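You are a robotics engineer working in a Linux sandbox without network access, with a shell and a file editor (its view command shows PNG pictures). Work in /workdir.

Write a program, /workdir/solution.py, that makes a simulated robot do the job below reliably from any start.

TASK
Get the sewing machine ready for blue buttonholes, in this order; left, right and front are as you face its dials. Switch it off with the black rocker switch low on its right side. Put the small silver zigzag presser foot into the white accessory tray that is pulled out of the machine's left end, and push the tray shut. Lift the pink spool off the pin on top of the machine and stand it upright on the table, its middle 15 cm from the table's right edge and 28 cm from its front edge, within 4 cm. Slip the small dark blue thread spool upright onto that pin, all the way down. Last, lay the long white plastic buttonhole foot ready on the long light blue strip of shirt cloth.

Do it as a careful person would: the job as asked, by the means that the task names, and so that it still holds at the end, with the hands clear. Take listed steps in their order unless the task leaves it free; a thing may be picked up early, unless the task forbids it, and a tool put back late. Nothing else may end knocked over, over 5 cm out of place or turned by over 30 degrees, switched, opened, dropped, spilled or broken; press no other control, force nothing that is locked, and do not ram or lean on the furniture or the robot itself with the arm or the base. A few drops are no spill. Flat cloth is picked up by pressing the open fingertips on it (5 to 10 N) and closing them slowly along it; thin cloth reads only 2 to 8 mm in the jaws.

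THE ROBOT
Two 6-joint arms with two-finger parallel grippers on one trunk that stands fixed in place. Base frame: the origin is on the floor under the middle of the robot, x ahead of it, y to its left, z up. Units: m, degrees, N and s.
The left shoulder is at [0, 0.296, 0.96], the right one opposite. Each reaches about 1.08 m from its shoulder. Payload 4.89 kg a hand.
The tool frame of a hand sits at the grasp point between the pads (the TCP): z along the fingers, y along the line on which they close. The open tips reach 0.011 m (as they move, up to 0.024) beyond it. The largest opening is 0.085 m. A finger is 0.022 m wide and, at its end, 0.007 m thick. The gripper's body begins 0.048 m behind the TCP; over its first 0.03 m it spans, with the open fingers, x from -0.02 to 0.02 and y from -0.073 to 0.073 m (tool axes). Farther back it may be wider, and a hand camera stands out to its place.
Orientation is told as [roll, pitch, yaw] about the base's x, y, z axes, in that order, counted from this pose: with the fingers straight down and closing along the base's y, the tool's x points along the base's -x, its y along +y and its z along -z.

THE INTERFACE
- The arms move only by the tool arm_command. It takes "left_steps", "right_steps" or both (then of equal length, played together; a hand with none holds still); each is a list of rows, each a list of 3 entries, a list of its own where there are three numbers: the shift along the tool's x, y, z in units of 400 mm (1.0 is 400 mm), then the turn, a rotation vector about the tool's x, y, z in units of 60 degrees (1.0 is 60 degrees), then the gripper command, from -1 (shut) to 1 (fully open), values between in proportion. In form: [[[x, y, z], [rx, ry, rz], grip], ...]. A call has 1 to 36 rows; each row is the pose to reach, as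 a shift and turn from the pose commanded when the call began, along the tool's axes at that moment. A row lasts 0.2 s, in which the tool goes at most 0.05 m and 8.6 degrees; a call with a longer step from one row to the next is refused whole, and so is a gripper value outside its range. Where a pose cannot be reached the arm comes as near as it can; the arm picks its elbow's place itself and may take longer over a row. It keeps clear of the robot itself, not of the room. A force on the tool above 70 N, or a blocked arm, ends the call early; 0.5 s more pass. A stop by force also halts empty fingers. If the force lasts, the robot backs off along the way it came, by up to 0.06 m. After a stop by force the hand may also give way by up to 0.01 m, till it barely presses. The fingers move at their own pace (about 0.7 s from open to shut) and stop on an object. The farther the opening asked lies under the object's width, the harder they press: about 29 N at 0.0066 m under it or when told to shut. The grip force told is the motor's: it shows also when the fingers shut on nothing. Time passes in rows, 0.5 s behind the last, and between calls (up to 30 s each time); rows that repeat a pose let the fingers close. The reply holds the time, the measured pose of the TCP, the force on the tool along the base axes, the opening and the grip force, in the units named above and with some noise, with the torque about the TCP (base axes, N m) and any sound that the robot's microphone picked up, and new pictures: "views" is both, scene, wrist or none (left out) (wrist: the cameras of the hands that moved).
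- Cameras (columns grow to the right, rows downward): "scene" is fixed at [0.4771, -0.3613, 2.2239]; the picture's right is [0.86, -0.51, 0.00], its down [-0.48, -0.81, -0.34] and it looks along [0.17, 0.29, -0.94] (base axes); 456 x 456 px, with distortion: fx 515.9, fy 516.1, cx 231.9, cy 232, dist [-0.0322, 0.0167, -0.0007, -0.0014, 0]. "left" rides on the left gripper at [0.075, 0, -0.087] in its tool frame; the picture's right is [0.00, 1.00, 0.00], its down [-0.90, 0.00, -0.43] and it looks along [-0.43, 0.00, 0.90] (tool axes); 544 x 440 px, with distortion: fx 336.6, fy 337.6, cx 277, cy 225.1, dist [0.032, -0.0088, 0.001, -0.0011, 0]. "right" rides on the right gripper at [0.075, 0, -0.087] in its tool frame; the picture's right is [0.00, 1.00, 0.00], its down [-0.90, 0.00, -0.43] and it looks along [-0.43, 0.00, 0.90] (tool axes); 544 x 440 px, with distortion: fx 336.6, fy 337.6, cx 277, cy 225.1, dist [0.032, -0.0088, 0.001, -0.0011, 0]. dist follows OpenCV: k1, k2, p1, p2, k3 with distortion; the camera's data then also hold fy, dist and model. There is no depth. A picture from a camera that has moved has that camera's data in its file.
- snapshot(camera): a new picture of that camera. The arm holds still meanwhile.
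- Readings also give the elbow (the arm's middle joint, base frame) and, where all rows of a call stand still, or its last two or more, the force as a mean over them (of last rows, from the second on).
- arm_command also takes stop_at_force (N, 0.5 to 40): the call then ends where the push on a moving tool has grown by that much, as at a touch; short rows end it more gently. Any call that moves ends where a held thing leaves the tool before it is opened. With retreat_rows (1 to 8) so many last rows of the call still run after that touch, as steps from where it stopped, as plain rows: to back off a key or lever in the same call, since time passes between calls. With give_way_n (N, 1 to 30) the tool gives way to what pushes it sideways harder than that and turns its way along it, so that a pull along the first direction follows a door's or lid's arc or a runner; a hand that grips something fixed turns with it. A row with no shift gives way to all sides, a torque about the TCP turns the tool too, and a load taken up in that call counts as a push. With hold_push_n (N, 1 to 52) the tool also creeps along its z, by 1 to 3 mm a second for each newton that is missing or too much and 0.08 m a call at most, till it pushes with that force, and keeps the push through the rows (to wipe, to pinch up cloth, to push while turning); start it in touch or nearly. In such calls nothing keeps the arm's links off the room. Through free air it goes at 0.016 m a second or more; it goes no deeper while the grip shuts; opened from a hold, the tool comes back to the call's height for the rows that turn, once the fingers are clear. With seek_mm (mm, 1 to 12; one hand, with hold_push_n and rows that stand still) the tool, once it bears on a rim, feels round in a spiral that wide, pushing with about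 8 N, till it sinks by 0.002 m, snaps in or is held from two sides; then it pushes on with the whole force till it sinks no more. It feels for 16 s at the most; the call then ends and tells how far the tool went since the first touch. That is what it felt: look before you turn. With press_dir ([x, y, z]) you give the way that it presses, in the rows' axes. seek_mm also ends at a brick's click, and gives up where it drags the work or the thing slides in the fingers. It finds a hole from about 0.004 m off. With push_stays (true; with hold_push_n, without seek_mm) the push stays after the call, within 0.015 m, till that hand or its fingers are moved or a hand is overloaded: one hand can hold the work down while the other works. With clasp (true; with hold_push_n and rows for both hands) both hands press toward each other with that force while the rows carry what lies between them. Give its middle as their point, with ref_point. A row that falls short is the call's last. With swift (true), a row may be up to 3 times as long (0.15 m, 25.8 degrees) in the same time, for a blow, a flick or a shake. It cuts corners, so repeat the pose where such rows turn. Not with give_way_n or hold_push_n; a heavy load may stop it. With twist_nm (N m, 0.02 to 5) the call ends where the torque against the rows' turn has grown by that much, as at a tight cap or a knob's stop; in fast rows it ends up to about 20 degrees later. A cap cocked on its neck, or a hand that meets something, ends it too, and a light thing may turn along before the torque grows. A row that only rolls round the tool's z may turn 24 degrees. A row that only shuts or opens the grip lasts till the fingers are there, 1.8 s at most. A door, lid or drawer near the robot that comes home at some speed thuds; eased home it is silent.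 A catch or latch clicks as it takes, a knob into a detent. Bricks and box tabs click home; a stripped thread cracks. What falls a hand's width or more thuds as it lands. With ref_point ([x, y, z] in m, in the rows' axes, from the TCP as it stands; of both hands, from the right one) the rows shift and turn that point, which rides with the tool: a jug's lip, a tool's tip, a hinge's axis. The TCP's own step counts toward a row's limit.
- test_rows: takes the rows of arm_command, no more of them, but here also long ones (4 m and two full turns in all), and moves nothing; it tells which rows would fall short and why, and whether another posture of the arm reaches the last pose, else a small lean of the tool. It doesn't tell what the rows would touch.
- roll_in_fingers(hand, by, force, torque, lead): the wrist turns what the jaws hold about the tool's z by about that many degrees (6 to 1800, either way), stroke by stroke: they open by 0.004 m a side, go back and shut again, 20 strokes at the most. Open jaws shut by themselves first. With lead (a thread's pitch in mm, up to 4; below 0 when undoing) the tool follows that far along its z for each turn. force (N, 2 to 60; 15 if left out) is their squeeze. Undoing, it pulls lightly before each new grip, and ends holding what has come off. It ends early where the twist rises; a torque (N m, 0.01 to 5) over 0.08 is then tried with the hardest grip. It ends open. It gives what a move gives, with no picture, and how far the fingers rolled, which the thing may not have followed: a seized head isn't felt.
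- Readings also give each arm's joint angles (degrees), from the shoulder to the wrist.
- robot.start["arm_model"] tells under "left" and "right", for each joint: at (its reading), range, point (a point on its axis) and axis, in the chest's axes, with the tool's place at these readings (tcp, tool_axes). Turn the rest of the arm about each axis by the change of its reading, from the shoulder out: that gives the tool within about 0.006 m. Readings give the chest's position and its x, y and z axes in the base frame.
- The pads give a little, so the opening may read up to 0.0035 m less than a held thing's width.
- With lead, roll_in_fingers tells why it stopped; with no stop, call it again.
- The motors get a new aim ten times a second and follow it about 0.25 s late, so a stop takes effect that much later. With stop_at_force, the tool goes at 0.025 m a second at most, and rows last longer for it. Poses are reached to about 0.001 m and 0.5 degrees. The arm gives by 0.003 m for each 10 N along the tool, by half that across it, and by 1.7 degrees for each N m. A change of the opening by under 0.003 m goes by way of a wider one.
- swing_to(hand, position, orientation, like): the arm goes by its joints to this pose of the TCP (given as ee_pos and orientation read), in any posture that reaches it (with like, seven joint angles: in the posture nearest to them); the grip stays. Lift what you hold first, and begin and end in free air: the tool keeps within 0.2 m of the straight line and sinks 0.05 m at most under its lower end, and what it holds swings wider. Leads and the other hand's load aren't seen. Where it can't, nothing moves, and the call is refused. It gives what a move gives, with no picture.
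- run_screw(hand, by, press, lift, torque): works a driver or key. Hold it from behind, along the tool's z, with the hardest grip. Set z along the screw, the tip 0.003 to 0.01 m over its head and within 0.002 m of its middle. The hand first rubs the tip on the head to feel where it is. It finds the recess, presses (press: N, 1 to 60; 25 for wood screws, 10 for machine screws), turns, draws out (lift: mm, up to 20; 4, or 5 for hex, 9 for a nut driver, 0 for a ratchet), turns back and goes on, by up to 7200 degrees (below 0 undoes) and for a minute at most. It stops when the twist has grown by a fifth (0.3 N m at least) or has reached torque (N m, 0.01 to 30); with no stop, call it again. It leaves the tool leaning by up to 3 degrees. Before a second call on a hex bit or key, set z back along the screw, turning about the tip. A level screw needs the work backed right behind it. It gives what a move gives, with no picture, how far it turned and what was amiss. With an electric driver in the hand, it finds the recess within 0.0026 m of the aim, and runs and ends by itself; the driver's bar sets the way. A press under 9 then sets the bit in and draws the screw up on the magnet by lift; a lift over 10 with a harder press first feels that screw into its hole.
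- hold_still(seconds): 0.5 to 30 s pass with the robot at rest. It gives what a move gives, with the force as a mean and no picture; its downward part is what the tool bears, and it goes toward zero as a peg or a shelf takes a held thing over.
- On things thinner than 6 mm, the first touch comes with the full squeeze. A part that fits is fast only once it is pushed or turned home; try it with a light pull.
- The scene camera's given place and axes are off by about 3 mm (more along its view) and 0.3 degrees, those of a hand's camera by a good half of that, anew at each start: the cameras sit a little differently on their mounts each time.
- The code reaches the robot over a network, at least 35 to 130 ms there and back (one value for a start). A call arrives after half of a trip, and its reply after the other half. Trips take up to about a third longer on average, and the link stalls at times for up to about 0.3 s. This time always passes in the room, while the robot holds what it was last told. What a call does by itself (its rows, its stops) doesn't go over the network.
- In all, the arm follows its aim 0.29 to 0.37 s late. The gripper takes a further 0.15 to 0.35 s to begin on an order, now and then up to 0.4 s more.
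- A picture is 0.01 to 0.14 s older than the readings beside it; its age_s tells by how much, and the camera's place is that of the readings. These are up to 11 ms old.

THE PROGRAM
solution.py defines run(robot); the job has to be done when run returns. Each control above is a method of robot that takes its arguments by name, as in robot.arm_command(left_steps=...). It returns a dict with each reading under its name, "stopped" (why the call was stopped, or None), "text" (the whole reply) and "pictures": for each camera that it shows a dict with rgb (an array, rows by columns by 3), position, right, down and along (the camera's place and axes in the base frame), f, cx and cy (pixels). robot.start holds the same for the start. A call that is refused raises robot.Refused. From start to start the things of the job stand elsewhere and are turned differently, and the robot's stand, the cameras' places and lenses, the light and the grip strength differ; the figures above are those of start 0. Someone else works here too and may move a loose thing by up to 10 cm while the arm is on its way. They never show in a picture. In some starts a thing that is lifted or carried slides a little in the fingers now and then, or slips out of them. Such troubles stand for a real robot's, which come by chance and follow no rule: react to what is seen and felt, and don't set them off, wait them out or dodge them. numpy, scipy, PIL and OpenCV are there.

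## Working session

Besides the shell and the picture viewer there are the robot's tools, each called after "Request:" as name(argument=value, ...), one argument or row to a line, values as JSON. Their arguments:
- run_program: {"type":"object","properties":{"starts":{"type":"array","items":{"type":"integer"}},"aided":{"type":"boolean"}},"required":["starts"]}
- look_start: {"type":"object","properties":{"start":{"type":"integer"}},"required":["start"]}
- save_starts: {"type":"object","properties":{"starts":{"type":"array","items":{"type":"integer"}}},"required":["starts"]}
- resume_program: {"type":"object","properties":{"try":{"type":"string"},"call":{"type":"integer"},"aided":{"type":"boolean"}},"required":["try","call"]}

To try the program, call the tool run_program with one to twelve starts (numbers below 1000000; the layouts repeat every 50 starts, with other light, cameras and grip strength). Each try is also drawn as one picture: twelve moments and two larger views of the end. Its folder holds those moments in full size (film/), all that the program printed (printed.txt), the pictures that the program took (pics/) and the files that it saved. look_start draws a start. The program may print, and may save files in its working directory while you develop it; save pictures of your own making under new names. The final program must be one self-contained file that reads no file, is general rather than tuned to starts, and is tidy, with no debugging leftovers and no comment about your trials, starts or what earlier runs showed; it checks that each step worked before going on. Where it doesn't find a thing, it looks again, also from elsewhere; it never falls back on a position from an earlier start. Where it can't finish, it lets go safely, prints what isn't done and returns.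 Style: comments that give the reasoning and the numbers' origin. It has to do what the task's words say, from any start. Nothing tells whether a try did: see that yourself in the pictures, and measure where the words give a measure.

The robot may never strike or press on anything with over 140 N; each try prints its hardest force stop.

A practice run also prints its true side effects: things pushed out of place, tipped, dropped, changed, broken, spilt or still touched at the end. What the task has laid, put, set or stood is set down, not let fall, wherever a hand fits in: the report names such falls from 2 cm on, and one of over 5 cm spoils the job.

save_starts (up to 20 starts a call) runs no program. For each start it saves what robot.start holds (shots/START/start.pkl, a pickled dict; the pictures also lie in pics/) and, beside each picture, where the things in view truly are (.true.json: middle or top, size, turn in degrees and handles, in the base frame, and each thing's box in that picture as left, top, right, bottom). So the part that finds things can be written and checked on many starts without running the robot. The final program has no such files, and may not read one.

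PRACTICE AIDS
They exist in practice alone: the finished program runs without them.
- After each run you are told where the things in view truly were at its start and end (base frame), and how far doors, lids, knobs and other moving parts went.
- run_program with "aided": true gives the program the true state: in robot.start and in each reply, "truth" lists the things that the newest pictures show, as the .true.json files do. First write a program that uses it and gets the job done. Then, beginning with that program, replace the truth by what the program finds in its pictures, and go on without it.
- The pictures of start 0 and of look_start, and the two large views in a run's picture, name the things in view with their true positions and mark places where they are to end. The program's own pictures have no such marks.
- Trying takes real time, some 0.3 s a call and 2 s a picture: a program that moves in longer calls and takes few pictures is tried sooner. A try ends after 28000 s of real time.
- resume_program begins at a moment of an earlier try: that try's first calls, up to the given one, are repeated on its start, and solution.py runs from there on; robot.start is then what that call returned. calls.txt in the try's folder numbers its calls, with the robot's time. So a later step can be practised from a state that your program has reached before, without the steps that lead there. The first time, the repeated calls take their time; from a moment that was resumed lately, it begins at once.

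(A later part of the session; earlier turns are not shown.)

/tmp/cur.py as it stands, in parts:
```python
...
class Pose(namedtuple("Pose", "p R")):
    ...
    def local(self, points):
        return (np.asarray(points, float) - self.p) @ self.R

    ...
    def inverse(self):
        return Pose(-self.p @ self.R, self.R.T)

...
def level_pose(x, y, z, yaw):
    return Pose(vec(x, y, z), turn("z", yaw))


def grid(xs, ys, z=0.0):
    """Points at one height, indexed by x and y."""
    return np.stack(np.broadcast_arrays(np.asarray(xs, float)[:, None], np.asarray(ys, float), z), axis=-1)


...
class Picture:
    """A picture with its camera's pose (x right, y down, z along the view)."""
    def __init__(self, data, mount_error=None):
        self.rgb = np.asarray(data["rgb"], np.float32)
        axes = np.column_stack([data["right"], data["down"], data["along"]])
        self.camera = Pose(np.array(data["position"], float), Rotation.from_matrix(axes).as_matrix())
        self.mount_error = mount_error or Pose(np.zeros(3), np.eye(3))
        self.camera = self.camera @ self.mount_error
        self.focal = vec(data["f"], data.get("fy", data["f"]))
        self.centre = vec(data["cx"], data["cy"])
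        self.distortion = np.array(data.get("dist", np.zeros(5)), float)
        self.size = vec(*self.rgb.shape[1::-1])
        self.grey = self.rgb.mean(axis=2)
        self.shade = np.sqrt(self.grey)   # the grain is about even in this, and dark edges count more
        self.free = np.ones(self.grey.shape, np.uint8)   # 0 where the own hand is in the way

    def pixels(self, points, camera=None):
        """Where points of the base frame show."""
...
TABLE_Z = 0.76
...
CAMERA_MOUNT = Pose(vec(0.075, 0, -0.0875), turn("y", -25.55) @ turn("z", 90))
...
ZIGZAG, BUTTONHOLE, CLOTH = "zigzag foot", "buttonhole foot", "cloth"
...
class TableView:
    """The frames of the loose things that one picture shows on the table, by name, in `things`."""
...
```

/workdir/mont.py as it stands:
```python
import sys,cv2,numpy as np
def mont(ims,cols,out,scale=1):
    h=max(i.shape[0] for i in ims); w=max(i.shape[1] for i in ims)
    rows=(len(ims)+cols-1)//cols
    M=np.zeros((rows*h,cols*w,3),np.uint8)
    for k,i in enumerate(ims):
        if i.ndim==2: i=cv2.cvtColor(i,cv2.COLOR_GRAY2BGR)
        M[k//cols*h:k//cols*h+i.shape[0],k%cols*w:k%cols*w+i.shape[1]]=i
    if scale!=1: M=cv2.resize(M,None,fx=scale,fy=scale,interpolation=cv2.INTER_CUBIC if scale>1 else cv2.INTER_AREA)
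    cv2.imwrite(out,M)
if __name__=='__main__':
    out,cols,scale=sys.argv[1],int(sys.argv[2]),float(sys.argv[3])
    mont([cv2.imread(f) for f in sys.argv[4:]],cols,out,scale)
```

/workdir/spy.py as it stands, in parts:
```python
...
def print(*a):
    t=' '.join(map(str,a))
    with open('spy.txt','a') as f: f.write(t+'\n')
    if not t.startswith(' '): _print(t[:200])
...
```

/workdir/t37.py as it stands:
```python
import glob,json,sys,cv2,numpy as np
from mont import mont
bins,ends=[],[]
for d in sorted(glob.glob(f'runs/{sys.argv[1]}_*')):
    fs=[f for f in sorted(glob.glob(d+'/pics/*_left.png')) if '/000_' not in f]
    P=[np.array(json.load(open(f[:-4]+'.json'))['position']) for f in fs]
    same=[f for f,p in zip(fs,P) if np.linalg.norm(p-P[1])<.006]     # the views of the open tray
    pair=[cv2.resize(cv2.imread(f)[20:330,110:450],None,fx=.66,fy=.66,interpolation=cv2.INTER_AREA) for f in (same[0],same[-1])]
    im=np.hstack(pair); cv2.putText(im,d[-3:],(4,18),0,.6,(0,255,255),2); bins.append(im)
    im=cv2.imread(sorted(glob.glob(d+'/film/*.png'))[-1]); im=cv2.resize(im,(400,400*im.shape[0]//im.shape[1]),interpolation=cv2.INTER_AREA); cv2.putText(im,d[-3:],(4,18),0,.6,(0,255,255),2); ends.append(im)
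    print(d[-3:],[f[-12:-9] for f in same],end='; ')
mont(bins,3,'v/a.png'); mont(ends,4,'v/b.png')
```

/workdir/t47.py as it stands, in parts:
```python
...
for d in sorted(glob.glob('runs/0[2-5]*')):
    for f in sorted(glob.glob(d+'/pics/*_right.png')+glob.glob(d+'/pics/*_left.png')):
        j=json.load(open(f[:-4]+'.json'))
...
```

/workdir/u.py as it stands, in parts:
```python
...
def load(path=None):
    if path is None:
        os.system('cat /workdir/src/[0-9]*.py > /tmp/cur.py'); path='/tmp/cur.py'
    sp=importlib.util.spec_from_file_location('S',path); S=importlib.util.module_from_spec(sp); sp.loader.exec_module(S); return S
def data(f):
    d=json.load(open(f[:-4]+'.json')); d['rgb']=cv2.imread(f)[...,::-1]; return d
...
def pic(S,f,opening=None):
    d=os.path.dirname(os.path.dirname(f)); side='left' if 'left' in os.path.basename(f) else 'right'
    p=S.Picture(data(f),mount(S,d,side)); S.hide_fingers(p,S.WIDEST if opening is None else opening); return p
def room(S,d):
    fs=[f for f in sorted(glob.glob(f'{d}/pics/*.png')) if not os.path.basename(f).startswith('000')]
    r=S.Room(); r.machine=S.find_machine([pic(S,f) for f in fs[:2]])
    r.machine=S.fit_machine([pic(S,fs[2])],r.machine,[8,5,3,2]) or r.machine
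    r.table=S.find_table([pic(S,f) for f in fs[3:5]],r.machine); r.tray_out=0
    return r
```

```bash
cd /workdir && python3 t37.py 064
```

```text
230 ['042', '082']; 231 ['044', '070', '095', '132']; 232 ['042', '085']; 233 ['044', '077']; 234 ['042', '077']; 235 ['044', '064', '097']; 236 ['044', '078']; 237 ['044', '072', '093', '114', '150']; 238 ['039', '071']; 241 ['042', '065', '090', '121']; 267 ['043', '081']; 271 ['043', '082']; 
```

View /workdir/v/a.png

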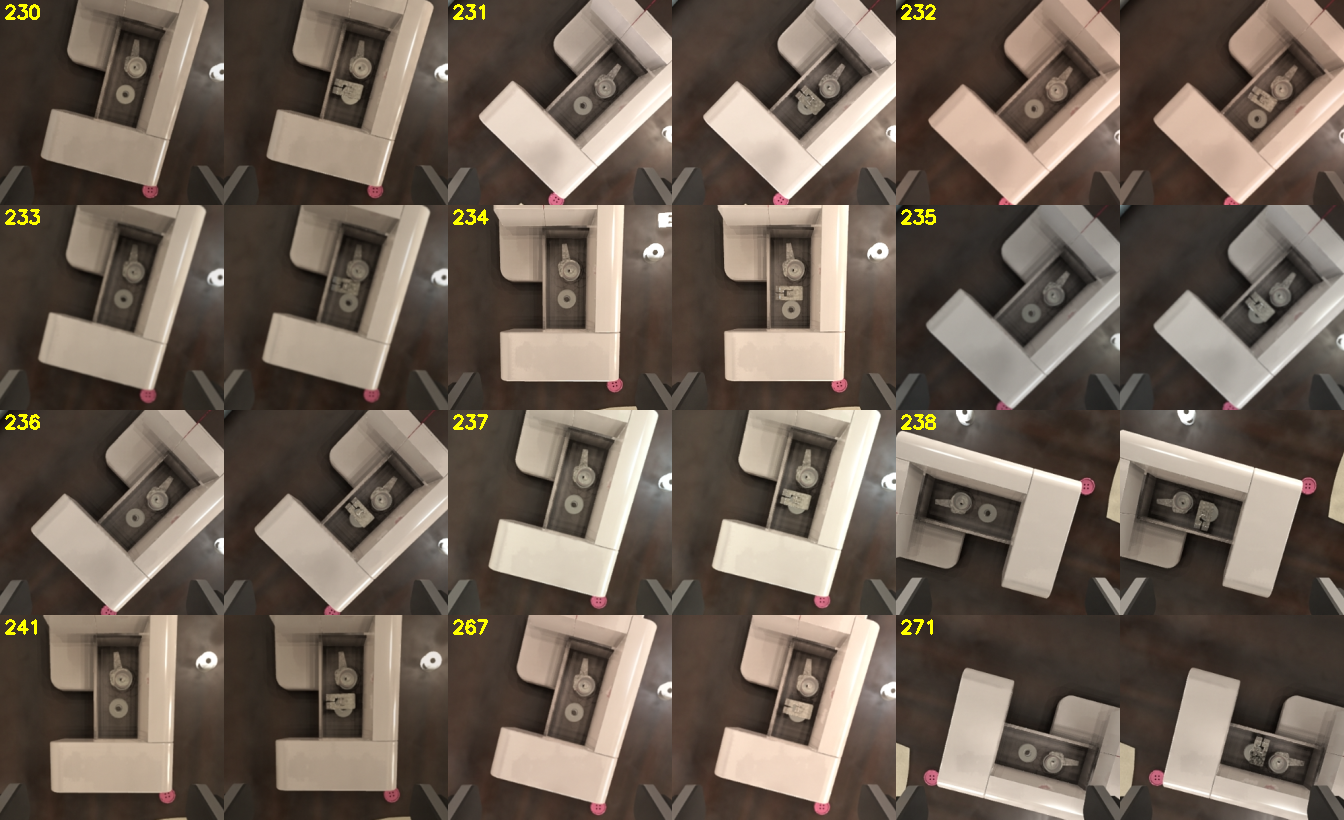

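View /workdir/v/b.png

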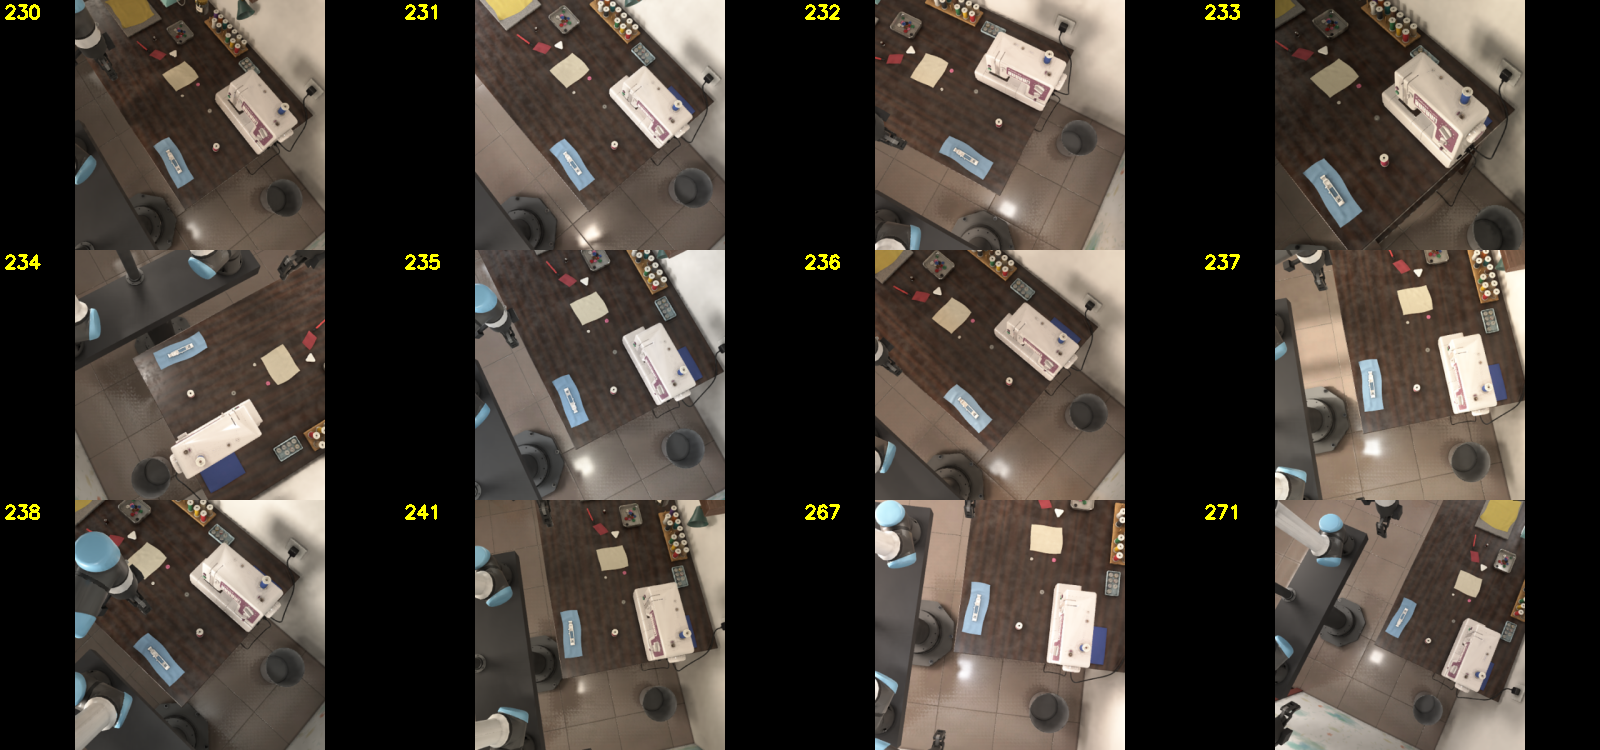

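```bash
cd /workdir && cat > t61.py <<'E'
from u import *
from mont import mont
S=load(); globals().update({k:v for k,v in vars(S).items() if not k.startswith('__') and k not in('cv2','np')})
ims=[]
for s in sys.argv[2:]:
    d=f'runs/{sys.argv[1]}_start{s}'; r=room(S,d); r.tray_out=.1
    fs=[f for f in sorted(glob.glob(d+'/pics/*_left.png')) if '/000_' not in f]
    P=[np.array(json.load(open(f[:-4]+'.json'))['position']) for f in fs]
    last=max(i for i,p in enumerate(P) if np.linalg.norm(p-P[1])<.006)
    for f,c in list(zip(fs,P))[2:last]:
        if c[2]>.96: continue
        p=pic(S,f); foot=TableView(p,r,{ZIGZAG,BUTTONHOLE}).things.get(ZIGZAG)
        tool=Picture(data(f)).camera@CAMERA_MOUNT.inverse()
        g=level_pose(*tool.p[:2],TABLE_Z,tool.yaw+180)     # up in the crop = away from the camera
        px=np.float32(p.pixels(g(grid(np.linspace(.03,-.03,240),np.linspace(.03,-.03,240),.002))))
        im=cv2.remap(np.uint8(255*(p.rgb[...,::-1]/255)**.7),px,None,cv2.INTER_CUBIC)
        cv2.drawMarker(im,(120,120),(0,255,0),0,10); cv2.putText(im,f'{s} {f[-12:-9]}',(4,16),0,.55,(0,255,255),2); ims.append(im)
        print(s,f[-12:-9],tool.p.round(3),None if foot is None else (foot.p[:2].round(3),(1000*g.local(foot.p)[:2]).round(1),round((foot.yaw-g.yaw+90)%180-90)))
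mont(ims,6,'v/a.png',0.9)
E
python3 t61.py 064 231 235 237 241
```

```text
231 052 [0.664 0.1   0.854] (array([0.664, 0.105]), array([-5.6, -0.7]), -1)
231 077 [0.663 0.097 0.853] (array([0.663, 0.102]), array([-5.2, -0.4]), 0)
231 102 [0.765 0.143 0.853] (array([0.76 , 0.147]), array([-6. ,  0.2]), 0)
235 051 [0.701 0.328 0.853] (array([0.706, 0.328]), array([-4.5, -1.1]), 4)
235 072 [0.753 0.321 0.854] (array([0.76, 0.32]), array([-6.7, -0.8]), 3)
237 055 [0.581 0.237 0.854] (array([0.582, 0.231]), array([-6.1, -1.4]), 0)
237 079 [0.615 0.24  0.855] (array([0.613, 0.234]), array([-5.4, -0.4]), 0)
237 100 [0.551 0.268 0.853] (array([0.549, 0.265]), array([-3.9,  1. ]), 0)
237 121 [0.549 0.272 0.852] (array([0.549, 0.267]), array([-4.9, -1.5]), 0)
241 049 [0.507 0.211 0.853] (array([0.512, 0.207]), array([-5.8, -1.4]), 1)
241 072 [0.552 0.218 0.854] (array([0.553, 0.213]), array([-4.3, -0.6]), 1)
241 097 [0.68  0.232 0.853] (array([0.677, 0.23 ]), array([-4. , -0.8]), 0)
```

View /workdir/v/a.png

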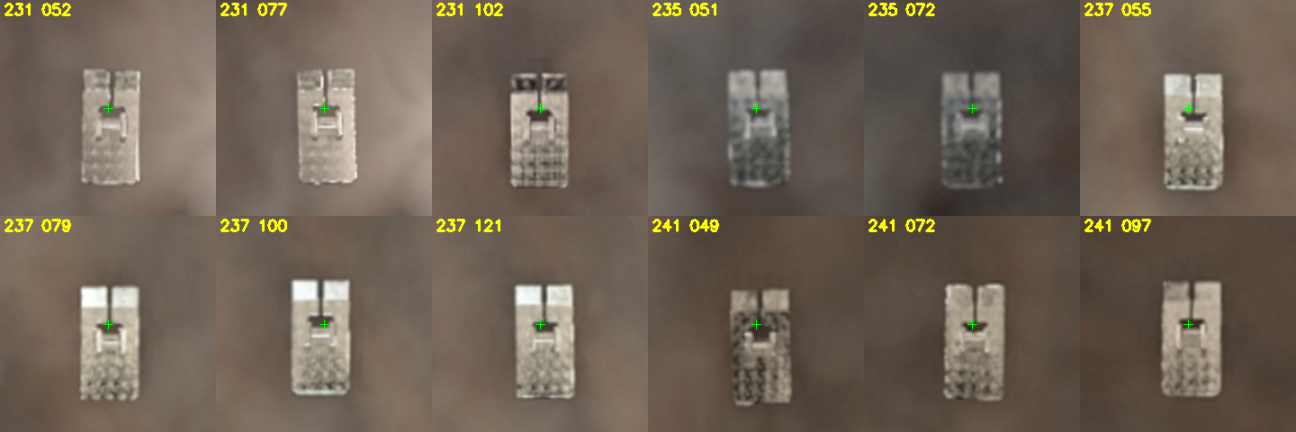

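Request:
run_program(
  starts=[243,244,245,246,247,248,249,250,251,252,253,254],
  aided=false,
)

```text
start 243: the program ran to its end; ended at 312 s after 183 calls; force stops 0; side effects: none; picture: runs/065_start243/film.png
truly, at the start (base frame, m): power switch middle [0.874, -0.149, 0.818], turned to 12.0 degrees (shut -12.0, open 12.0); zigzag presser foot middle [0.571, 0.116, 0.763], turned -16.0 degrees; accessory tray middle [0.871, 0.254, 0.812], slid to 0.1 (shut 0.0, open 0.1); thread spool middle [0.92, -0.076, 1.081], turned -59.0 degrees; table right end top [0.735, 0.04, 0.76], turned -90.0 degrees; thread spool middle [0.635, -0.059, 0.787], turned -100.0 degrees; spool pin top [0.92, -0.076, 1.054], turned -90.0 degrees; white buttonhole foot middle [0.726, 0.088, 0.764], turned -14.0 degrees; shirt placket strip middle [0.482, 0.065, 0.761]
truly, at the end (base frame, m): power switch middle [0.874, -0.149, 0.818], turned to -12.0 degrees (shut -12.0, open 12.0); accessory tray top [0.879, 0.112, 0.782], turned -90.0 degrees; accessory tray middle [0.871, 0.154, 0.812], slid to 0.0 (shut 0.0, open 0.1); thread spool middle [0.692, -0.012, 0.787], turned -60.0 degrees; table right end top [0.735, 0.04, 0.76], turned -90.0 degrees; thread spool middle [0.919, -0.075, 1.081], turned -160.0 degrees; spool pin top [0.92, -0.076, 1.054], turned -90.0 degrees; white buttonhole foot middle [0.48, 0.055, 0.765], turned -4.0 degrees; shirt placket strip middle [0.481, 0.065, 0.761]
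truly, parts that move: power switch turns from -12 (shut) to 12 (open) degrees: 12 at the start, -12 to 12 on the way, -12 at the end; accessory tray slides from 0 (shut) to 100 (open) mm: 100 at the start, -0 to 100 on the way, 0 at the end; winder spindle turns from 0 (shut) to 360 (open) degrees: -0 at the start, -0 to -0 on the way, -0 at the end; bobbin winder slides from 0 (shut) to 10 (open) mm: 0 at the start, 0 to 0 on the way, 0 at the end; stitch dial turns from -100 (shut) to 100 (open) degrees: -60 at the start, -60 to -60 on the way, -60 at the end; thread tension dial turns from -50 (shut) to 50 (open) degrees: -0 at the start, -0 to -0 on the way, -0 at the end; hand wheel turns from 0 (shut) to 360 (open) degrees: 0 at the start, 0 to 0 on the way, 0 at the end; stitch length dial turns from -90 (shut) to 90 (open) degrees: 45 at the start, 45 to 45 on the way, 45 at the end
All steps are done.

start 244: the program ran to its end; ended at 319 s after 181 calls; force stops 0; side effects: none; picture: runs/065_start244/film.png
truly, at the start (base frame, m): power switch middle [0.824, -0.049, 0.818], turned to 12.0 degrees (shut -12.0, open 12.0); zigzag presser foot middle [0.537, 0.233, 0.763], turned -80.0 degrees; accessory tray top [0.829, 0.312, 0.782], turned -90.0 degrees; accessory tray middle [0.821, 0.354, 0.812], slid to 0.1 (shut 0.0, open 0.1); thread spool middle [0.87, 0.024, 1.081], turned -59.0 degrees; table right end top [0.685, 0.14, 0.76], turned -90.0 degrees; thread spool middle [0.582, 0.076, 0.787], turned 86.0 degrees; spool pin top [0.87, 0.024, 1.054], turned -90.0 degrees; white buttonhole foot middle [0.616, 0.189, 0.764], turned 146.0 degrees; shirt placket strip middle [0.432, 0.165, 0.761]
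truly, at the end (base frame, m): power switch middle [0.824, -0.049, 0.818], turned to -12.0 degrees (shut -12.0, open 12.0); accessory tray middle [0.821, 0.254, 0.812], slid to 0.0 (shut 0.0, open 0.1); thread spool middle [0.655, 0.113, 0.787], turned -45.0 degrees; table right end top [0.685, 0.14, 0.76], turned -90.0 degrees; thread spool middle [0.869, 0.024, 1.081], turned 11.0 degrees; spool pin top [0.87, 0.024, 1.054], turned -90.0 degrees; white buttonhole foot middle [0.435, 0.174, 0.765], turned 176.0 degrees; shirt placket strip middle [0.432, 0.165, 0.761]
truly, parts that move: power switch turns from -12 (shut) to 12 (open) degrees: 12 at the start, -12 to 12 on the way, -12 at the end; accessory tray slides from 0 (shut) to 100 (open) mm: 100 at the start, -0 to 100 on the way, 0 at the end; thread tension dial turns from -50 (shut) to 50 (open) degrees: -0 at the start, -0 to -0 on the way, -0 at the end; winder spindle turns from 0 (shut) to 360 (open) degrees: -0 at the start, -0 to -0 on the way, -0 at the end; bobbin winder slides from 0 (shut) to 10 (open) mm: 0 at the start, 0 to 0 on the way, 0 at the end; stitch dial turns from -100 (shut) to 100 (open) degrees: -60 at the start, -60 to -60 on the way, -60 at the end; hand wheel turns from 0 (shut) to 360 (open) degrees: 0 at the start, 0 to 0 on the way, 0 at the end; stitch length dial turns from -90 (shut) to 90 (open) degrees: 45 at the start, 45 to 45 on the way, 45 at the end
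All steps are done.

start 245: the program ran to its end; ended at 333 s after 196 calls; force stops 0; side effects: none; picture: runs/065_start245/film.png
truly, at the start (base frame, m): power switch middle [0.774, -0.049, 0.818], turned to 12.0 degrees (shut -12.0, open 12.0); zigzag presser foot middle [0.483, 0.316, 0.763], turned -169.0 degrees; accessory tray top [0.779, 0.312, 0.782], turned -90.0 degrees; accessory tray middle [0.771, 0.354, 0.812], slid to 0.1 (shut 0.0, open 0.1); thread spool middle [0.82, 0.024, 1.081], turned -59.0 degrees; table right end top [0.635, 0.14, 0.76], turned -90.0 degrees; thread spool middle [0.51, 0.076, 0.787], turned -160.0 degrees; spool pin top [0.82, 0.024, 1.054], turned -90.0 degrees; white buttonhole foot middle [0.552, 0.192, 0.764], turned 103.0 degrees; shirt placket strip middle [0.382, 0.165, 0.761]
truly, at the end (base frame, m): power switch middle [0.774, -0.049, 0.818], turned to -12.0 degrees (shut -12.0, open 12.0); accessory tray middle [0.771, 0.254, 0.812], slid to 0.0 (shut 0.0, open 0.1); thread spool middle [0.592, 0.101, 0.787], turned -57.0 degrees; table right end top [0.635, 0.14, 0.76], turned -90.0 degrees; thread spool middle [0.82, 0.024, 1.081], turned 126.0 degrees; white buttonhole foot middle [0.385, 0.174, 0.765], turned 176.0 degrees; shirt placket strip middle [0.382, 0.165, 0.761]; thread tension dial middle [0.734, 0.163, 1.008], turned to -0.0 degrees (shut -50.0, open 50.0)
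truly, parts that move: power switch turns from -12 (shut) to 12 (open) degrees: 12 at the start, -12 to 12 on the way, -12 at the end; accessory tray slides from 0 (shut) to 100 (open) mm: 100 at the start, -0 to 100 on the way, 0 at the end; thread tension dial turns from -50 (shut) to 50 (open) degrees: -0 at the start, -0 to -0 on the way, -0 at the end; reverse key slides from 0 (shut) to 3 (open) mm: -0 at the start, -0 to -0 on the way, -0 at the end; start and stop key slides from 0 (shut) to 3 (open) mm: -0 at the start, -0 to -0 on the way, -0 at the end; winder spindle turns from 0 (shut) to 360 (open) degrees: -0 at the start, -0 to -0 on the way, 0 at the end; bobbin winder slides from 0 (shut) to 10 (open) mm: 0 at the start, 0 to 0 on the way, 0 at the end; stitch dial turns from -100 (shut) to 100 (open) degrees: -60 at the start, -60 to -60 on the way, -60 at the end
Trouble: the zigzag foot slipped out of the fingers.
All steps are done.

start 246: the program ran to its end; ended at 308 s after 178 calls; force stops 0; side effects: none; picture: runs/065_start246/film.png
truly, at the start (base frame, m): power switch middle [0.774, -0.049, 0.818], turned to 12.0 degrees (shut -12.0, open 12.0); zigzag presser foot middle [0.524, 0.325, 0.763], turned 147.0 degrees; accessory tray middle [0.771, 0.354, 0.812], slid to 0.1 (shut 0.0, open 0.1); thread spool middle [0.82, 0.024, 1.081], turned -59.0 degrees; table right end top [0.635, 0.14, 0.76], turned -90.0 degrees; thread spool middle [0.474, 0.042, 0.787], turned -110.0 degrees; white buttonhole foot middle [0.569, 0.238, 0.764], turned 82.0 degrees; shirt placket strip middle [0.382, 0.165, 0.761]; stitch dial middle [0.731, 0.004, 1.0], turned to -60.0 degrees (shut -100.0, open 100.0); winder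 spindle middle [0.776, -0.006, 1.06], turned to -0.0 degrees (shut 0.0, open 360.0); bobbin winder middle [0.776, 0.001, 1.056], slid to 0.0 (shut 0.0, open 0.01)
truly, at the end (base frame, m): power switch middle [0.774, -0.049, 0.818], turned to -12.0 degrees (shut -12.0, open 12.0); accessory tray middle [0.771, 0.254, 0.812], slid to 0.0 (shut 0.0, open 0.1); thread spool middle [0.585, 0.101, 0.787], turned -58.0 degrees; table right end top [0.635, 0.14, 0.76], turned -90.0 degrees; thread spool middle [0.82, 0.024, 1.081], turned -179.0 degrees; white buttonhole foot middle [0.38, 0.158, 0.765], turned -4.0 degrees; shirt placket strip middle [0.382, 0.165, 0.761]
truly, parts that move: power switch turns from -12 (shut) to 12 (open) degrees: 12 at the start, -12 to 12 on the way, -12 at the end; accessory tray slides from 0 (shut) to 100 (open) mm: 100 at the start, -0 to 100 on the way, 0 at the end; stitch dial turns from -100 (shut) to 100 (open) degrees: -60 at the start, -60 to -60 on the way, -60 at the end; winder spindle turns from 0 (shut) to 360 (open) degrees: -0 at the start, -0 to -0 on the way, -0 at the end; bobbin winder slides from 0 (shut) to 10 (open) mm: 0 at the start, 0 to 0 on the way, 0 at the end; thread tension dial turns from -50 (shut) to 50 (open) degrees: -0 at the start, -0 to -0 on the way, -0 at the end; reverse key slides from 0 (shut) to 3 (open) mm: -0 at the start, -0 to -0 on the way, -0 at the end; start and stop key slides from 0 (shut) to 3 (open) mm: -0 at the start, -0 to -0 on the way, -0 at the end
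All steps are done.

start 247: the program ran to its end; ended at 320 s after 187 calls; force stops 0; side effects: none; picture: runs/065_start247/film.png
truly, at the start (base frame, m): power switch middle [0.724, -0.199, 0.818], turned to 12.0 degrees (shut -12.0, open 12.0); zigzag presser foot middle [0.424, 0.187, 0.763], turned -117.0 degrees; accessory tray top [0.729, 0.162, 0.782], turned -90.0 degrees; accessory tray middle [0.721, 0.204, 0.812], slid to 0.1 (shut 0.0, open 0.1); thread spool middle [0.77, -0.126, 1.081], turned -59.0 degrees; table right end top [0.585, -0.01, 0.76], turned -90.0 degrees; thread spool middle [0.44, -0.063, 0.787], turned 96.0 degrees; spool pin top [0.77, -0.126, 1.054], turned -90.0 degrees; white buttonhole foot middle [0.534, 0.117, 0.764], turned 104.0 degrees; shirt placket strip middle [0.332, 0.015, 0.761]; winder spindle middle [0.726, -0.156, 1.06], turned to -0.0 degrees (shut 0.0, open 360.0); bobbin winder middle [0.726, -0.149, 1.056], slid to 0.0 (shut 0.0, open 0.01); stitch dial middle [0.681, -0.146, 1.0], turned to -60.0 degrees (shut -100.0, open 100.0); thread tension dial middle [0.684, 0.013, 1.008], turned to -0.0 degrees (shut -50.0, open 50.0); hand wheel middle [0.747, -0.209, 0.998], turned to 0.0 degrees (shut 0.0, open 360.0); stitch length dial middle [0.681, -0.146, 0.928], turned to 45.0 degrees (shut -90.0, open 90.0)
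truly, at the end (base frame, m): accessory tray middle [0.721, 0.104, 0.812], slid to 0.0 (shut 0.0, open 0.1); thread spool middle [0.532, -0.051, 0.787], turned -60.0 degrees; table right end top [0.585, -0.01, 0.76], turned -90.0 degrees; thread spool middle [0.771, -0.126, 1.081], turned 26.0 degrees; spool pin top [0.77, -0.126, 1.054], turned -90.0 degrees; white buttonhole foot middle [0.33, 0.005, 0.765], turned -3.0 degrees; shirt placket strip middle [0.332, 0.015, 0.761]; winder spindle middle [0.726, -0.156, 1.06], turned to -0.0 degrees (shut 0.0, open 360.0); stitch dial middle [0.681, -0.146, 1.0], turned to -60.0 degrees (shut -100.0, open 100.0); bobbin winder middle [0.726, -0.149, 1.056], slid to 0.0 (shut 0.0, open 0.01); hand wheel middle [0.747, -0.209, 0.998], turned to 0.0 degrees (shut 0.0, open 360.0)
truly, parts that move: power switch turns from -12 (shut) to 12 (open) degrees: 12 at the start, -12 to 12 on the way, -12 at the end; accessory tray slides from 0 (shut) to 100 (open) mm: 100 at the start, -0 to 100 on the way, 0 at the end; winder spindle turns from 0 (shut) to 360 (open) degrees: -0 at the start, -0 to -0 on the way, -0 at the end; bobbin winder slides from 0 (shut) to 10 (open) mm: 0 at the start, 0 to 0 on the way, 0 at the end; stitch dial turns from -100 (shut) to 100 (open) degrees: -60 at the start, -60 to -60 on the way, -60 at the end; thread tension dial turns from -50 (shut) to 50 (open) degrees: -0 at the start, -0 to -0 on the way, -0 at the end; hand wheel turns from 0 (shut) to 360 (open) degrees: 0 at the start, 0 to 0 on the way, 0 at the end; stitch length dial turns from -90 (shut) to 90 (open) degrees: 45 at the start, 45 to 45 on the way, 45 at the end
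All steps are done.

start 248: the program ran to its end; ended at 329 s after 192 calls; force stops 0; side effects: none; picture: runs/065_start248/film.png
truly, at the start (base frame, m): power switch middle [0.774, -0.149, 0.818], turned to 12.0 degrees (shut -12.0, open 12.0); zigzag presser foot middle [0.513, 0.23, 0.763], turned -146.0 degrees; accessory tray top [0.779, 0.212, 0.782], turned -90.0 degrees; accessory tray middle [0.771, 0.254, 0.812], slid to 0.1 (shut 0.0, open 0.1); thread spool middle [0.82, -0.076, 1.081], turned -59.0 degrees; table right end top [0.635, 0.04, 0.76], turned -90.0 degrees; thread spool middle [0.477, -0.005, 0.787], turned 137.0 degrees; spool pin top [0.82, -0.076, 1.054], turned -90.0 degrees; white buttonhole foot middle [0.579, 0.146, 0.764], turned -151.0 degrees; shirt placket strip middle [0.382, 0.065, 0.761]; stitch dial middle [0.731, -0.096, 1.0], turned to -60.0 degrees (shut -100.0, open 100.0)
truly, at the end (base frame, m): accessory tray middle [0.771, 0.154, 0.812], slid to 0.0 (shut 0.0, open 0.1); thread spool middle [0.584, 0.002, 0.787], turned -60.0 degrees; table right end top [0.635, 0.04, 0.76], turned -90.0 degrees; thread spool middle [0.819, -0.075, 1.081], turned 57.0 degrees; white buttonhole foot middle [0.385, 0.072, 0.765], turned 176.0 degrees; shirt placket strip middle [0.382, 0.065, 0.761]
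truly, parts that move: power switch turns from -12 (shut) to 12 (open) degrees: 12 at the start, -12 to 12 on the way, -12 at the end; accessory tray slides from 0 (shut) to 100 (open) mm: 100 at the start, -0 to 100 on the way, 0 at the end; stitch dial turns from -100 (shut) to 100 (open) degrees: -60 at the start, -60 to -60 on the way, -60 at the end; reverse key slides from 0 (shut) to 3 (open) mm: -0 at the start, -0 to -0 on the way, -0 at the end; thread tension dial turns from -50 (shut) to 50 (open) degrees: -0 at the start, -0 to -0 on the way, -0 at the end; winder spindle turns from 0 (shut) to 360 (open) degrees: -0 at the start, -0 to -0 on the way, -0 at the end; bobbin winder slides from 0 (shut) to 10 (open) mm: 0 at the start, 0 to 0 on the way, 0 at the end; hand wheel turns from 0 (shut) to 360 (open) degrees: 0 at the start, 0 to 0 on the way, 0 at the end
All steps are done.

start 249: the program ran to its end; ended at 321 s after 184 calls; force stops 0; side effects: none; picture: runs/065_start249/film.png
truly, at the start (base frame, m): power switch middle [0.724, -0.099, 0.818], turned to 12.0 degrees (shut -12.0, open 12.0); zigzag presser foot middle [0.42, 0.238, 0.763], turned 141.0 degrees; accessory tray top [0.729, 0.262, 0.782], turned -90.0 degrees; accessory tray middle [0.721, 0.304, 0.812], slid to 0.1 (shut 0.0, open 0.1); thread spool middle [0.77, -0.026, 1.081], turned -59.0 degrees; table right end top [0.585, 0.09, 0.76], turned -90.0 degrees; thread spool middle [0.462, 0.046, 0.787], turned -139.0 degrees; spool pin top [0.77, -0.026, 1.054], turned -90.0 degrees; white buttonhole foot middle [0.533, 0.167, 0.764], turned -5.0 degrees; shirt placket strip middle [0.332, 0.115, 0.761]; thread tension dial middle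 [0.684, 0.113, 1.008], turned to -0.0 degrees (shut -50.0, open 50.0); winder spindle middle [0.726, -0.056, 1.06], turned to -0.0 degrees (shut 0.0, open 360.0); bobbin winder middle [0.726, -0.049, 1.056], slid to 0.0 (shut 0.0, open 0.01); stitch dial middle [0.681, -0.046, 1.0], turned to -60.0 degrees (shut -100.0, open 100.0); reverse key middle [0.687, 0.175, 0.972], slid to -0.0 (shut 0.0, open 0.003); start and stop key middle [0.687, 0.175, 0.946], slid to -0.0 (shut 0.0, open 0.003)
truly, at the end (base frame, m): power switch middle [0.724, -0.099, 0.818], turned to -12.0 degrees (shut -12.0, open 12.0); accessory tray middle [0.721, 0.204, 0.812], slid to 0.0 (shut 0.0, open 0.1); thread spool middle [0.541, 0.05, 0.787], turned -24.0 degrees; table right end top [0.585, 0.09, 0.76], turned -90.0 degrees; thread spool middle [0.769, -0.027, 1.081], turned 167.0 degrees; spool pin top [0.77, -0.026, 1.054], turned -90.0 degrees; white buttonhole foot middle [0.33, 0.105, 0.765], turned -4.0 degrees; shirt placket strip middle [0.332, 0.115, 0.761]; thread tension dial middle [0.684, 0.113, 1.008], turned to 0.0 degrees (shut -50.0, open 50.0)
truly, parts that move: power switch turns from -12 (shut) to 12 (open) degrees: 12 at the start, -12 to 12 on the way, -12 at the end; accessory tray slides from 0 (shut) to 100 (open) mm: 100 at the start, -0 to 100 on the way, 0 at the end; thread tension dial turns from -50 (shut) to 50 (open) degrees: -0 at the start, -0 to -0 on the way, 0 at the end; winder spindle turns from 0 (shut) to 360 (open) degrees: -0 at the start, -0 to -0 on the way, -0 at the end; bobbin winder slides from 0 (shut) to 10 (open) mm: 0 at the start, 0 to 0 on the way, 0 at the end; stitch dial turns from -100 (shut) to 100 (open) degrees: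 -60 at the start, -60 to -60 on the way, -60 at the end; reverse key slides from 0 (shut) to 3 (open) mm: -0 at the start, -0 to -0 on the way, -0 at the end; start and stop key slides from 0 (shut) to 3 (open) mm: -0 at the start, -0 to -0 on the way, -0 at the end
All steps are done.

start 250: the program ran to its end; ended at 304 s after 172 calls; force stops 0; side effects: none; picture: runs/065_start250/film.png
truly, at the start (base frame, m): power switch middle [0.974, -0.249, 0.818], turned to 12.0 degrees (shut -12.0, open 12.0); zigzag presser foot middle [0.812, 0.082, 0.763], turned 63.0 degrees; accessory tray top [0.979, 0.112, 0.782], turned -90.0 degrees; accessory tray middle [0.971, 0.153, 0.812], slid to 0.1 (shut 0.0, open 0.1); thread spool middle [1.02, -0.176, 1.081], turned -59.0 degrees; table right end top [0.835, -0.06, 0.76], turned -90.0 degrees; thread spool middle [0.811, -0.159, 0.787], turned 156.0 degrees; spool pin top [1.02, -0.176, 1.054], turned -90.0 degrees; white buttonhole foot middle [0.755, -0.005, 0.764], turned -44.0 degrees; shirt placket strip middle [0.582, -0.035, 0.761]
truly, at the end (base frame, m): power switch middle [0.974, -0.249, 0.818], turned to -12.0 degrees (shut -12.0, open 12.0); accessory tray middle [0.971, 0.053, 0.812], slid to 0.0 (shut 0.0, open 0.1); thread spool middle [0.785, -0.088, 0.787], turned -59.0 degrees; table right end top [0.835, -0.06, 0.76], turned -90.0 degrees; thread spool middle [1.019, -0.177, 1.081], turned 96.0 degrees; spool pin top [1.02, -0.176, 1.054], turned -90.0 degrees; white buttonhole foot middle [0.581, -0.042, 0.765], turned -4.0 degrees; shirt placket strip middle [0.582, -0.035, 0.761]
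truly, parts that move: power switch turns from -12 (shut) to 12 (open) degrees: 12 at the start, -12 to 12 on the way, -12 at the end; accessory tray slides from 0 (shut) to 100 (open) mm: 100 at the start, -0 to 100 on the way, 0 at the end; winder spindle turns from 0 (shut) to 360 (open) degrees: -0 at the start, -0 to -0 on the way, -0 at the end; bobbin winder slides from 0 (shut) to 10 (open) mm: 0 at the start, 0 to 0 on the way, 0 at the end; stitch dial turns from -100 (shut) to 100 (open) degrees: -60 at the start, -60 to -60 on the way, -60 at the end; thread tension dial turns from -50 (shut) to 50 (open) degrees: -0 at the start, -0 to -0 on the way, 0 at the end; hand wheel turns from 0 (shut) to 360 (open) degrees: 0 at the start, 0 to 0 on the way, 0 at the end; stitch length dial turns from -90 (shut) to 90 (open) degrees: 45 at the start, 45 to 45 on the way, 45 at the end
All steps are done.

start 251: the program ran to its end; ended at 311 s after 181 calls; force stops 0; side effects: none; picture: runs/065_start251/film.png
truly, at the start (base frame, m): power switch middle [0.824, -0.099, 0.818], turned to 12.0 degrees (shut -12.0, open 12.0); zigzag presser foot middle [0.532, 0.269, 0.763], turned 59.0 degrees; accessory tray top [0.829, 0.262, 0.782], turned -90.0 degrees; accessory tray middle [0.821, 0.304, 0.812], slid to 0.1 (shut 0.0, open 0.1); thread spool middle [0.87, -0.026, 1.081], turned -59.0 degrees; table right end top [0.685, 0.09, 0.76], turned -90.0 degrees; thread spool middle [0.632, -0.003, 0.787], turned -144.0 degrees; spool pin top [0.87, -0.026, 1.054], turned -90.0 degrees; white buttonhole foot middle [0.62, 0.245, 0.764], turned 133.0 degrees; shirt placket strip middle [0.432, 0.115, 0.761]
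truly, at the end (base frame, m): power switch middle [0.824, -0.099, 0.818], turned to -12.0 degrees (shut -12.0, open 12.0); accessory tray middle [0.821, 0.204, 0.812], slid to 0.0 (shut 0.0, open 0.1); thread spool middle [0.646, 0.073, 0.787], turned -25.0 degrees; table right end top [0.685, 0.09, 0.76], turned -90.0 degrees; thread spool middle [0.869, -0.027, 1.081], turned 151.0 degrees; spool pin top [0.87, -0.026, 1.054], turned -90.0 degrees; white buttonhole foot middle [0.435, 0.123, 0.765], turned 176.0 degrees; shirt placket strip middle [0.432, 0.115, 0.761]
truly, parts that move: power switch turns from -12 (shut) to 12 (open) degrees: 12 at the start, -12 to 12 on the way, -12 at the end; accessory tray slides from 0 (shut) to 100 (open) mm: 100 at the start, -0 to 100 on the way, 0 at the end; winder spindle turns from 0 (shut) to 360 (open) degrees: -0 at the start, -0 to -0 on the way, -0 at the end; bobbin winder slides from 0 (shut) to 10 (open) mm: 0 at the start, 0 to 0 on the way, 0 at the end; stitch dial turns from -100 (shut) to 100 (open) degrees: -60 at the start, -60 to -60 on the way, -60 at the end; thread tension dial turns from -50 (shut) to 50 (open) degrees: -0 at the start, -0 to -0 on the way, -0 at the end; hand wheel turns from 0 (shut) to 360 (open) degrees: 0 at the start, 0 to 0 on the way, 0 at the end; stitch length dial turns from -90 (shut) to 90 (open) degrees: 45 at the start, 45 to 45 on the way, 45 at the end
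All steps are done.

start 252: the program ran to its end; ended at 320 s after 176 calls; force stops 0; side effects: none; picture: runs/065_start252/film.png
truly, at the start (base frame, m): power switch middle [0.774, -0.049, 0.818], turned to 12.0 degrees (shut -12.0, open 12.0); zigzag presser foot middle [0.495, 0.269, 0.763], turned 3.0 degrees; accessory tray top [0.779, 0.312, 0.782], turned -90.0 degrees; accessory tray middle [0.771, 0.354, 0.812], slid to 0.1 (shut 0.0, open 0.1); thread spool middle [0.82, 0.024, 1.081], turned -59.0 degrees; table right end top [0.635, 0.14, 0.76], turned -90.0 degrees; thread spool middle [0.505, 0.044, 0.787], turned -83.0 degrees; spool pin top [0.82, 0.024, 1.054], turned -90.0 degrees; white buttonhole foot middle [0.621, 0.221, 0.764], turned 106.0 degrees; shirt placket strip middle [0.382, 0.165, 0.761]
truly, at the end (base frame, m): power switch middle [0.774, -0.049, 0.818], turned to -12.0 degrees (shut -12.0, open 12.0); accessory tray middle [0.771, 0.254, 0.812], slid to 0.0 (shut 0.0, open 0.1); thread spool middle [0.584, 0.099, 0.787], turned -58.0 degrees; table right end top [0.635, 0.14, 0.76], turned -90.0 degrees; thread spool middle [0.82, 0.024, 1.081], turned -153.0 degrees; spool pin top [0.82, 0.024, 1.054], turned -90.0 degrees; white buttonhole foot middle [0.387, 0.171, 0.765], turned 177.0 degrees; shirt placket strip middle [0.382, 0.165, 0.761]; reverse key middle [0.737, 0.225, 0.972], slid to -0.0 (shut 0.0, open 0.003)
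truly, parts that move: power switch turns from -12 (shut) to 12 (open) degrees: 12 at the start, -12 to 12 on the way, -12 at the end; accessory tray slides from 0 (shut) to 100 (open) mm: 100 at the start, -0 to 100 on the way, 0 at the end; thread tension dial turns from -50 (shut) to 50 (open) degrees: -0 at the start, -0 to -0 on the way, -0 at the end; reverse key slides from 0 (shut) to 3 (open) mm: -0 at the start, -0 to -0 on the way, -0 at the end; start and stop key slides from 0 (shut) to 3 (open) mm: -0 at the start, -0 to -0 on the way, -0 at the end; winder spindle turns from 0 (shut) to 360 (open) degrees: -0 at the start, -0 to -0 on the way, -0 at the end; bobbin winder slides from 0 (shut) to 10 (open) mm: 0 at the start, 0 to 0 on the way, 0 at the end; stitch dial turns from -100 (shut) to 100 (open) degrees: -60 at the start, -60 to -60 on the way, -60 at the end
All steps are done.

start 253: the program ran to its end; ended at 333 s after 196 calls; force stops 0; side effects: none; picture: runs/065_start253/film.png
truly, at the start (base frame, m): power switch middle [0.874, 0.051, 0.818], turned to 12.0 degrees (shut -12.0, open 12.0); zigzag presser foot middle [0.611, 0.359, 0.763], turned 163.0 degrees; accessory tray top [0.879, 0.412, 0.782], turned -90.0 degrees; accessory tray middle [0.871, 0.454, 0.812], slid to 0.1 (shut 0.0, open 0.1); thread spool middle [0.92, 0.124, 1.081], turned -59.0 degrees; table right end top [0.735, 0.24, 0.76], turned -90.0 degrees; thread spool middle [0.602, 0.184, 0.787], turned 48.0 degrees; spool pin top [0.92, 0.124, 1.054], turned -90.0 degrees; white buttonhole foot middle [0.692, 0.305, 0.764], turned 14.0 degrees; shirt placket strip middle [0.482, 0.265, 0.761]
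truly, at the end (base frame, m): power switch middle [0.874, 0.051, 0.818], turned to -12.0 degrees (shut -12.0, open 12.0); accessory tray middle [0.871, 0.354, 0.812], slid to 0.0 (shut 0.0, open 0.1); thread spool middle [0.693, 0.195, 0.787], turned -57.0 degrees; table right end top [0.735, 0.24, 0.76], turned -90.0 degrees; thread spool middle [0.919, 0.125, 1.081], turned -23.0 degrees; spool pin top [0.92, 0.124, 1.054], turned -90.0 degrees; white buttonhole foot middle [0.481, 0.257, 0.765], turned -4.0 degrees; shirt placket strip middle [0.483, 0.265, 0.761]
truly, parts that move: power switch turns from -12 (shut) to 12 (open) degrees: 12 at the start, -12 to 12 on the way, -12 at the end; accessory tray slides from 0 (shut) to 100 (open) mm: 100 at the start, -0 to 100 on the way, 0 at the end; winder spindle turns from 0 (shut) to 360 (open) degrees: -0 at the start, -0 to -0 on the way, -0 at the end; bobbin winder slides from 0 (shut) to 10 (open) mm: 0 at the start, 0 to 0 on the way, 0 at the end; stitch dial turns from -100 (shut) to 100 (open) degrees: -60 at the start, -60 to -60 on the way, -60 at the end; thread tension dial turns from -50 (shut) to 50 (open) degrees: -0 at the start, -0 to -0 on the way, -0 at the end; hand wheel turns from 0 (shut) to 360 (open) degrees: 0 at the start, 0 to 0 on the way, 0 at the end; stitch length dial turns from -90 (shut) to 90 (open) degrees: 45 at the start, 45 to 45 on the way, 45 at the end
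Trouble: the buttonhole foot slipped out of the fingers.
All steps are done.

start 254: the program ran to its end; ended at 306 s after 176 calls; force stops 0; side effects: none; picture: runs/065_start254/film.png
truly, at the start (base frame, m): power switch middle [0.774, -0.099, 0.818], turned to 12.0 degrees (shut -12.0, open 12.0); zigzag presser foot middle [0.469, 0.261, 0.763], turned 127.0 degrees; accessory tray top [0.779, 0.262, 0.782], turned -90.0 degrees; accessory tray middle [0.771, 0.304, 0.812], slid to 0.1 (shut 0.0, open 0.1); thread spool middle [0.82, -0.026, 1.081], turned -59.0 degrees; table right end top [0.635, 0.09, 0.76], turned -90.0 degrees; thread spool middle [0.535, 0.048, 0.787], turned -60.0 degrees; spool pin top [0.82, -0.026, 1.054], turned -90.0 degrees; white buttonhole foot middle [0.61, 0.138, 0.764], turned 129.0 degrees; shirt placket strip middle [0.382, 0.115, 0.761]
truly, at the end (base frame, m): power switch middle [0.774, -0.099, 0.818], turned to -12.0 degrees (shut -12.0, open 12.0); accessory tray middle [0.771, 0.204, 0.812], slid to 0.0 (shut 0.0, open 0.1); thread spool middle [0.603, 0.037, 0.787], turned -25.0 degrees; table right end top [0.635, 0.09, 0.76], turned -90.0 degrees; thread spool middle [0.819, -0.025, 1.081], turned -94.0 degrees; spool pin top [0.82, -0.026, 1.054], turned -90.0 degrees; white buttonhole foot middle [0.385, 0.125, 0.765], turned 176.0 degrees; shirt placket strip middle [0.382, 0.115, 0.761]
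truly, parts that move: power switch turns from -12 (shut) to 12 (open) degrees: 12 at the start, -12 to 12 on the way, -12 at the end; accessory tray slides from 0 (shut) to 100 (open) mm: 100 at the start, -0 to 100 on the way, 0 at the end; thread tension dial turns from -50 (shut) to 50 (open) degrees: -0 at the start, -0 to -0 on the way, 0 at the end; reverse key slides from 0 (shut) to 3 (open) mm: -0 at the start, -0 to -0 on the way, -0 at the end; winder spindle turns from 0 (shut) to 360 (open) degrees: -0 at the start, -0 to -0 on the way, -0 at the end; bobbin winder slides from 0 (shut) to 10 (open) mm: 0 at the start, 0 to 0 on the way, 0 at the end; stitch dial turns from -100 (shut) to 100 (open) degrees: -60 at the start, -60 to -60 on the way, -60 at the end; hand wheel turns from 0 (shut) to 360 (open) degrees: 0 at the start, 0 to 0 on the way, 0 at the end
All steps are done.
```

```bash
cd /workdir && python3 t37.py 065; echo; python3 - <<'E'
import math
# pink at the end, 'table right end' marker; the mark lies (-0.05,-0.04) from that marker
for s,p,t in [(243,(.692,-.012),(.735,.04)),(244,(.655,.113),(.685,.14)),(245,(.592,.101),(.635,.14)),(246,(.585,.101),(.635,.14)),(247,(.532,-.051),(.585,-.01)),(248,(.584,.002),(.635,.04)),(249,(.541,.05),(.585,.09)),(250,(.785,-.088),(.835,-.06)),(251,(.646,.073),(.685,.09)),(252,(.584,.099),(.635,.14)),(253,(.693,.195),(.735,.24)),(254,(.603,.037),(.635,.09))]:
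    print(s,round(1000*math.hypot(p[0]-t[0]+.05,p[1]-t[1]+.04)),end='; ')
E
grep -h -A12 '"table right end"' shots/0/pics/000_scene.true.json | tr -d ' \n' | cut -c1-600
```

```text
243 ['042', '078']; 244 ['043', '081']; 245 ['043', '066', '100']; 246 ['045', '078']; 247 ['044', '083']; 248 ['057', '092']; 249 ['044', '078']; 250 ['043', '076']; 251 ['043', '083']; 252 ['041', '076']; 253 ['044', '076']; 254 ['044', '077']; 
243 14; 244 24; 245 7; 246 1; 247 3; 248 2; 249 6; 250 12; 251 25; 252 1; 253 9; 254 22; {"time_s":0.0,"things":[{"name":"powerswitch","centre":[0.974,-0.249,0.818],"handles":[[0.974,-0.253,0.819]],"moves":"turns","axis":[-1.0,0.0,0.0],"pivot":[0.974,-0.247,0.818],"now":12.0,"shut_open":[-12.0,12.0],"box":[359,279,366,286]},{"name":"zigzagpresserfoot","centre":[0.812,0.082,0.763],"size":[0.016,0.031,0.006],"yaw":63.0,"tilt":0,"foot_top_z":[0.76,0.766],"box":[246,220,256,225]},{"name":"accessorytray","centre":[0.971,0.153,0.812],"handles":[[0.987,0.209,0.827]],"moves":"slides","axis":[0.0,1.0,0.0],"now":0.1,"shut_open":[0.0,0.1],"box":[263,144,303,210]},{"name":"threadspool","centr
```

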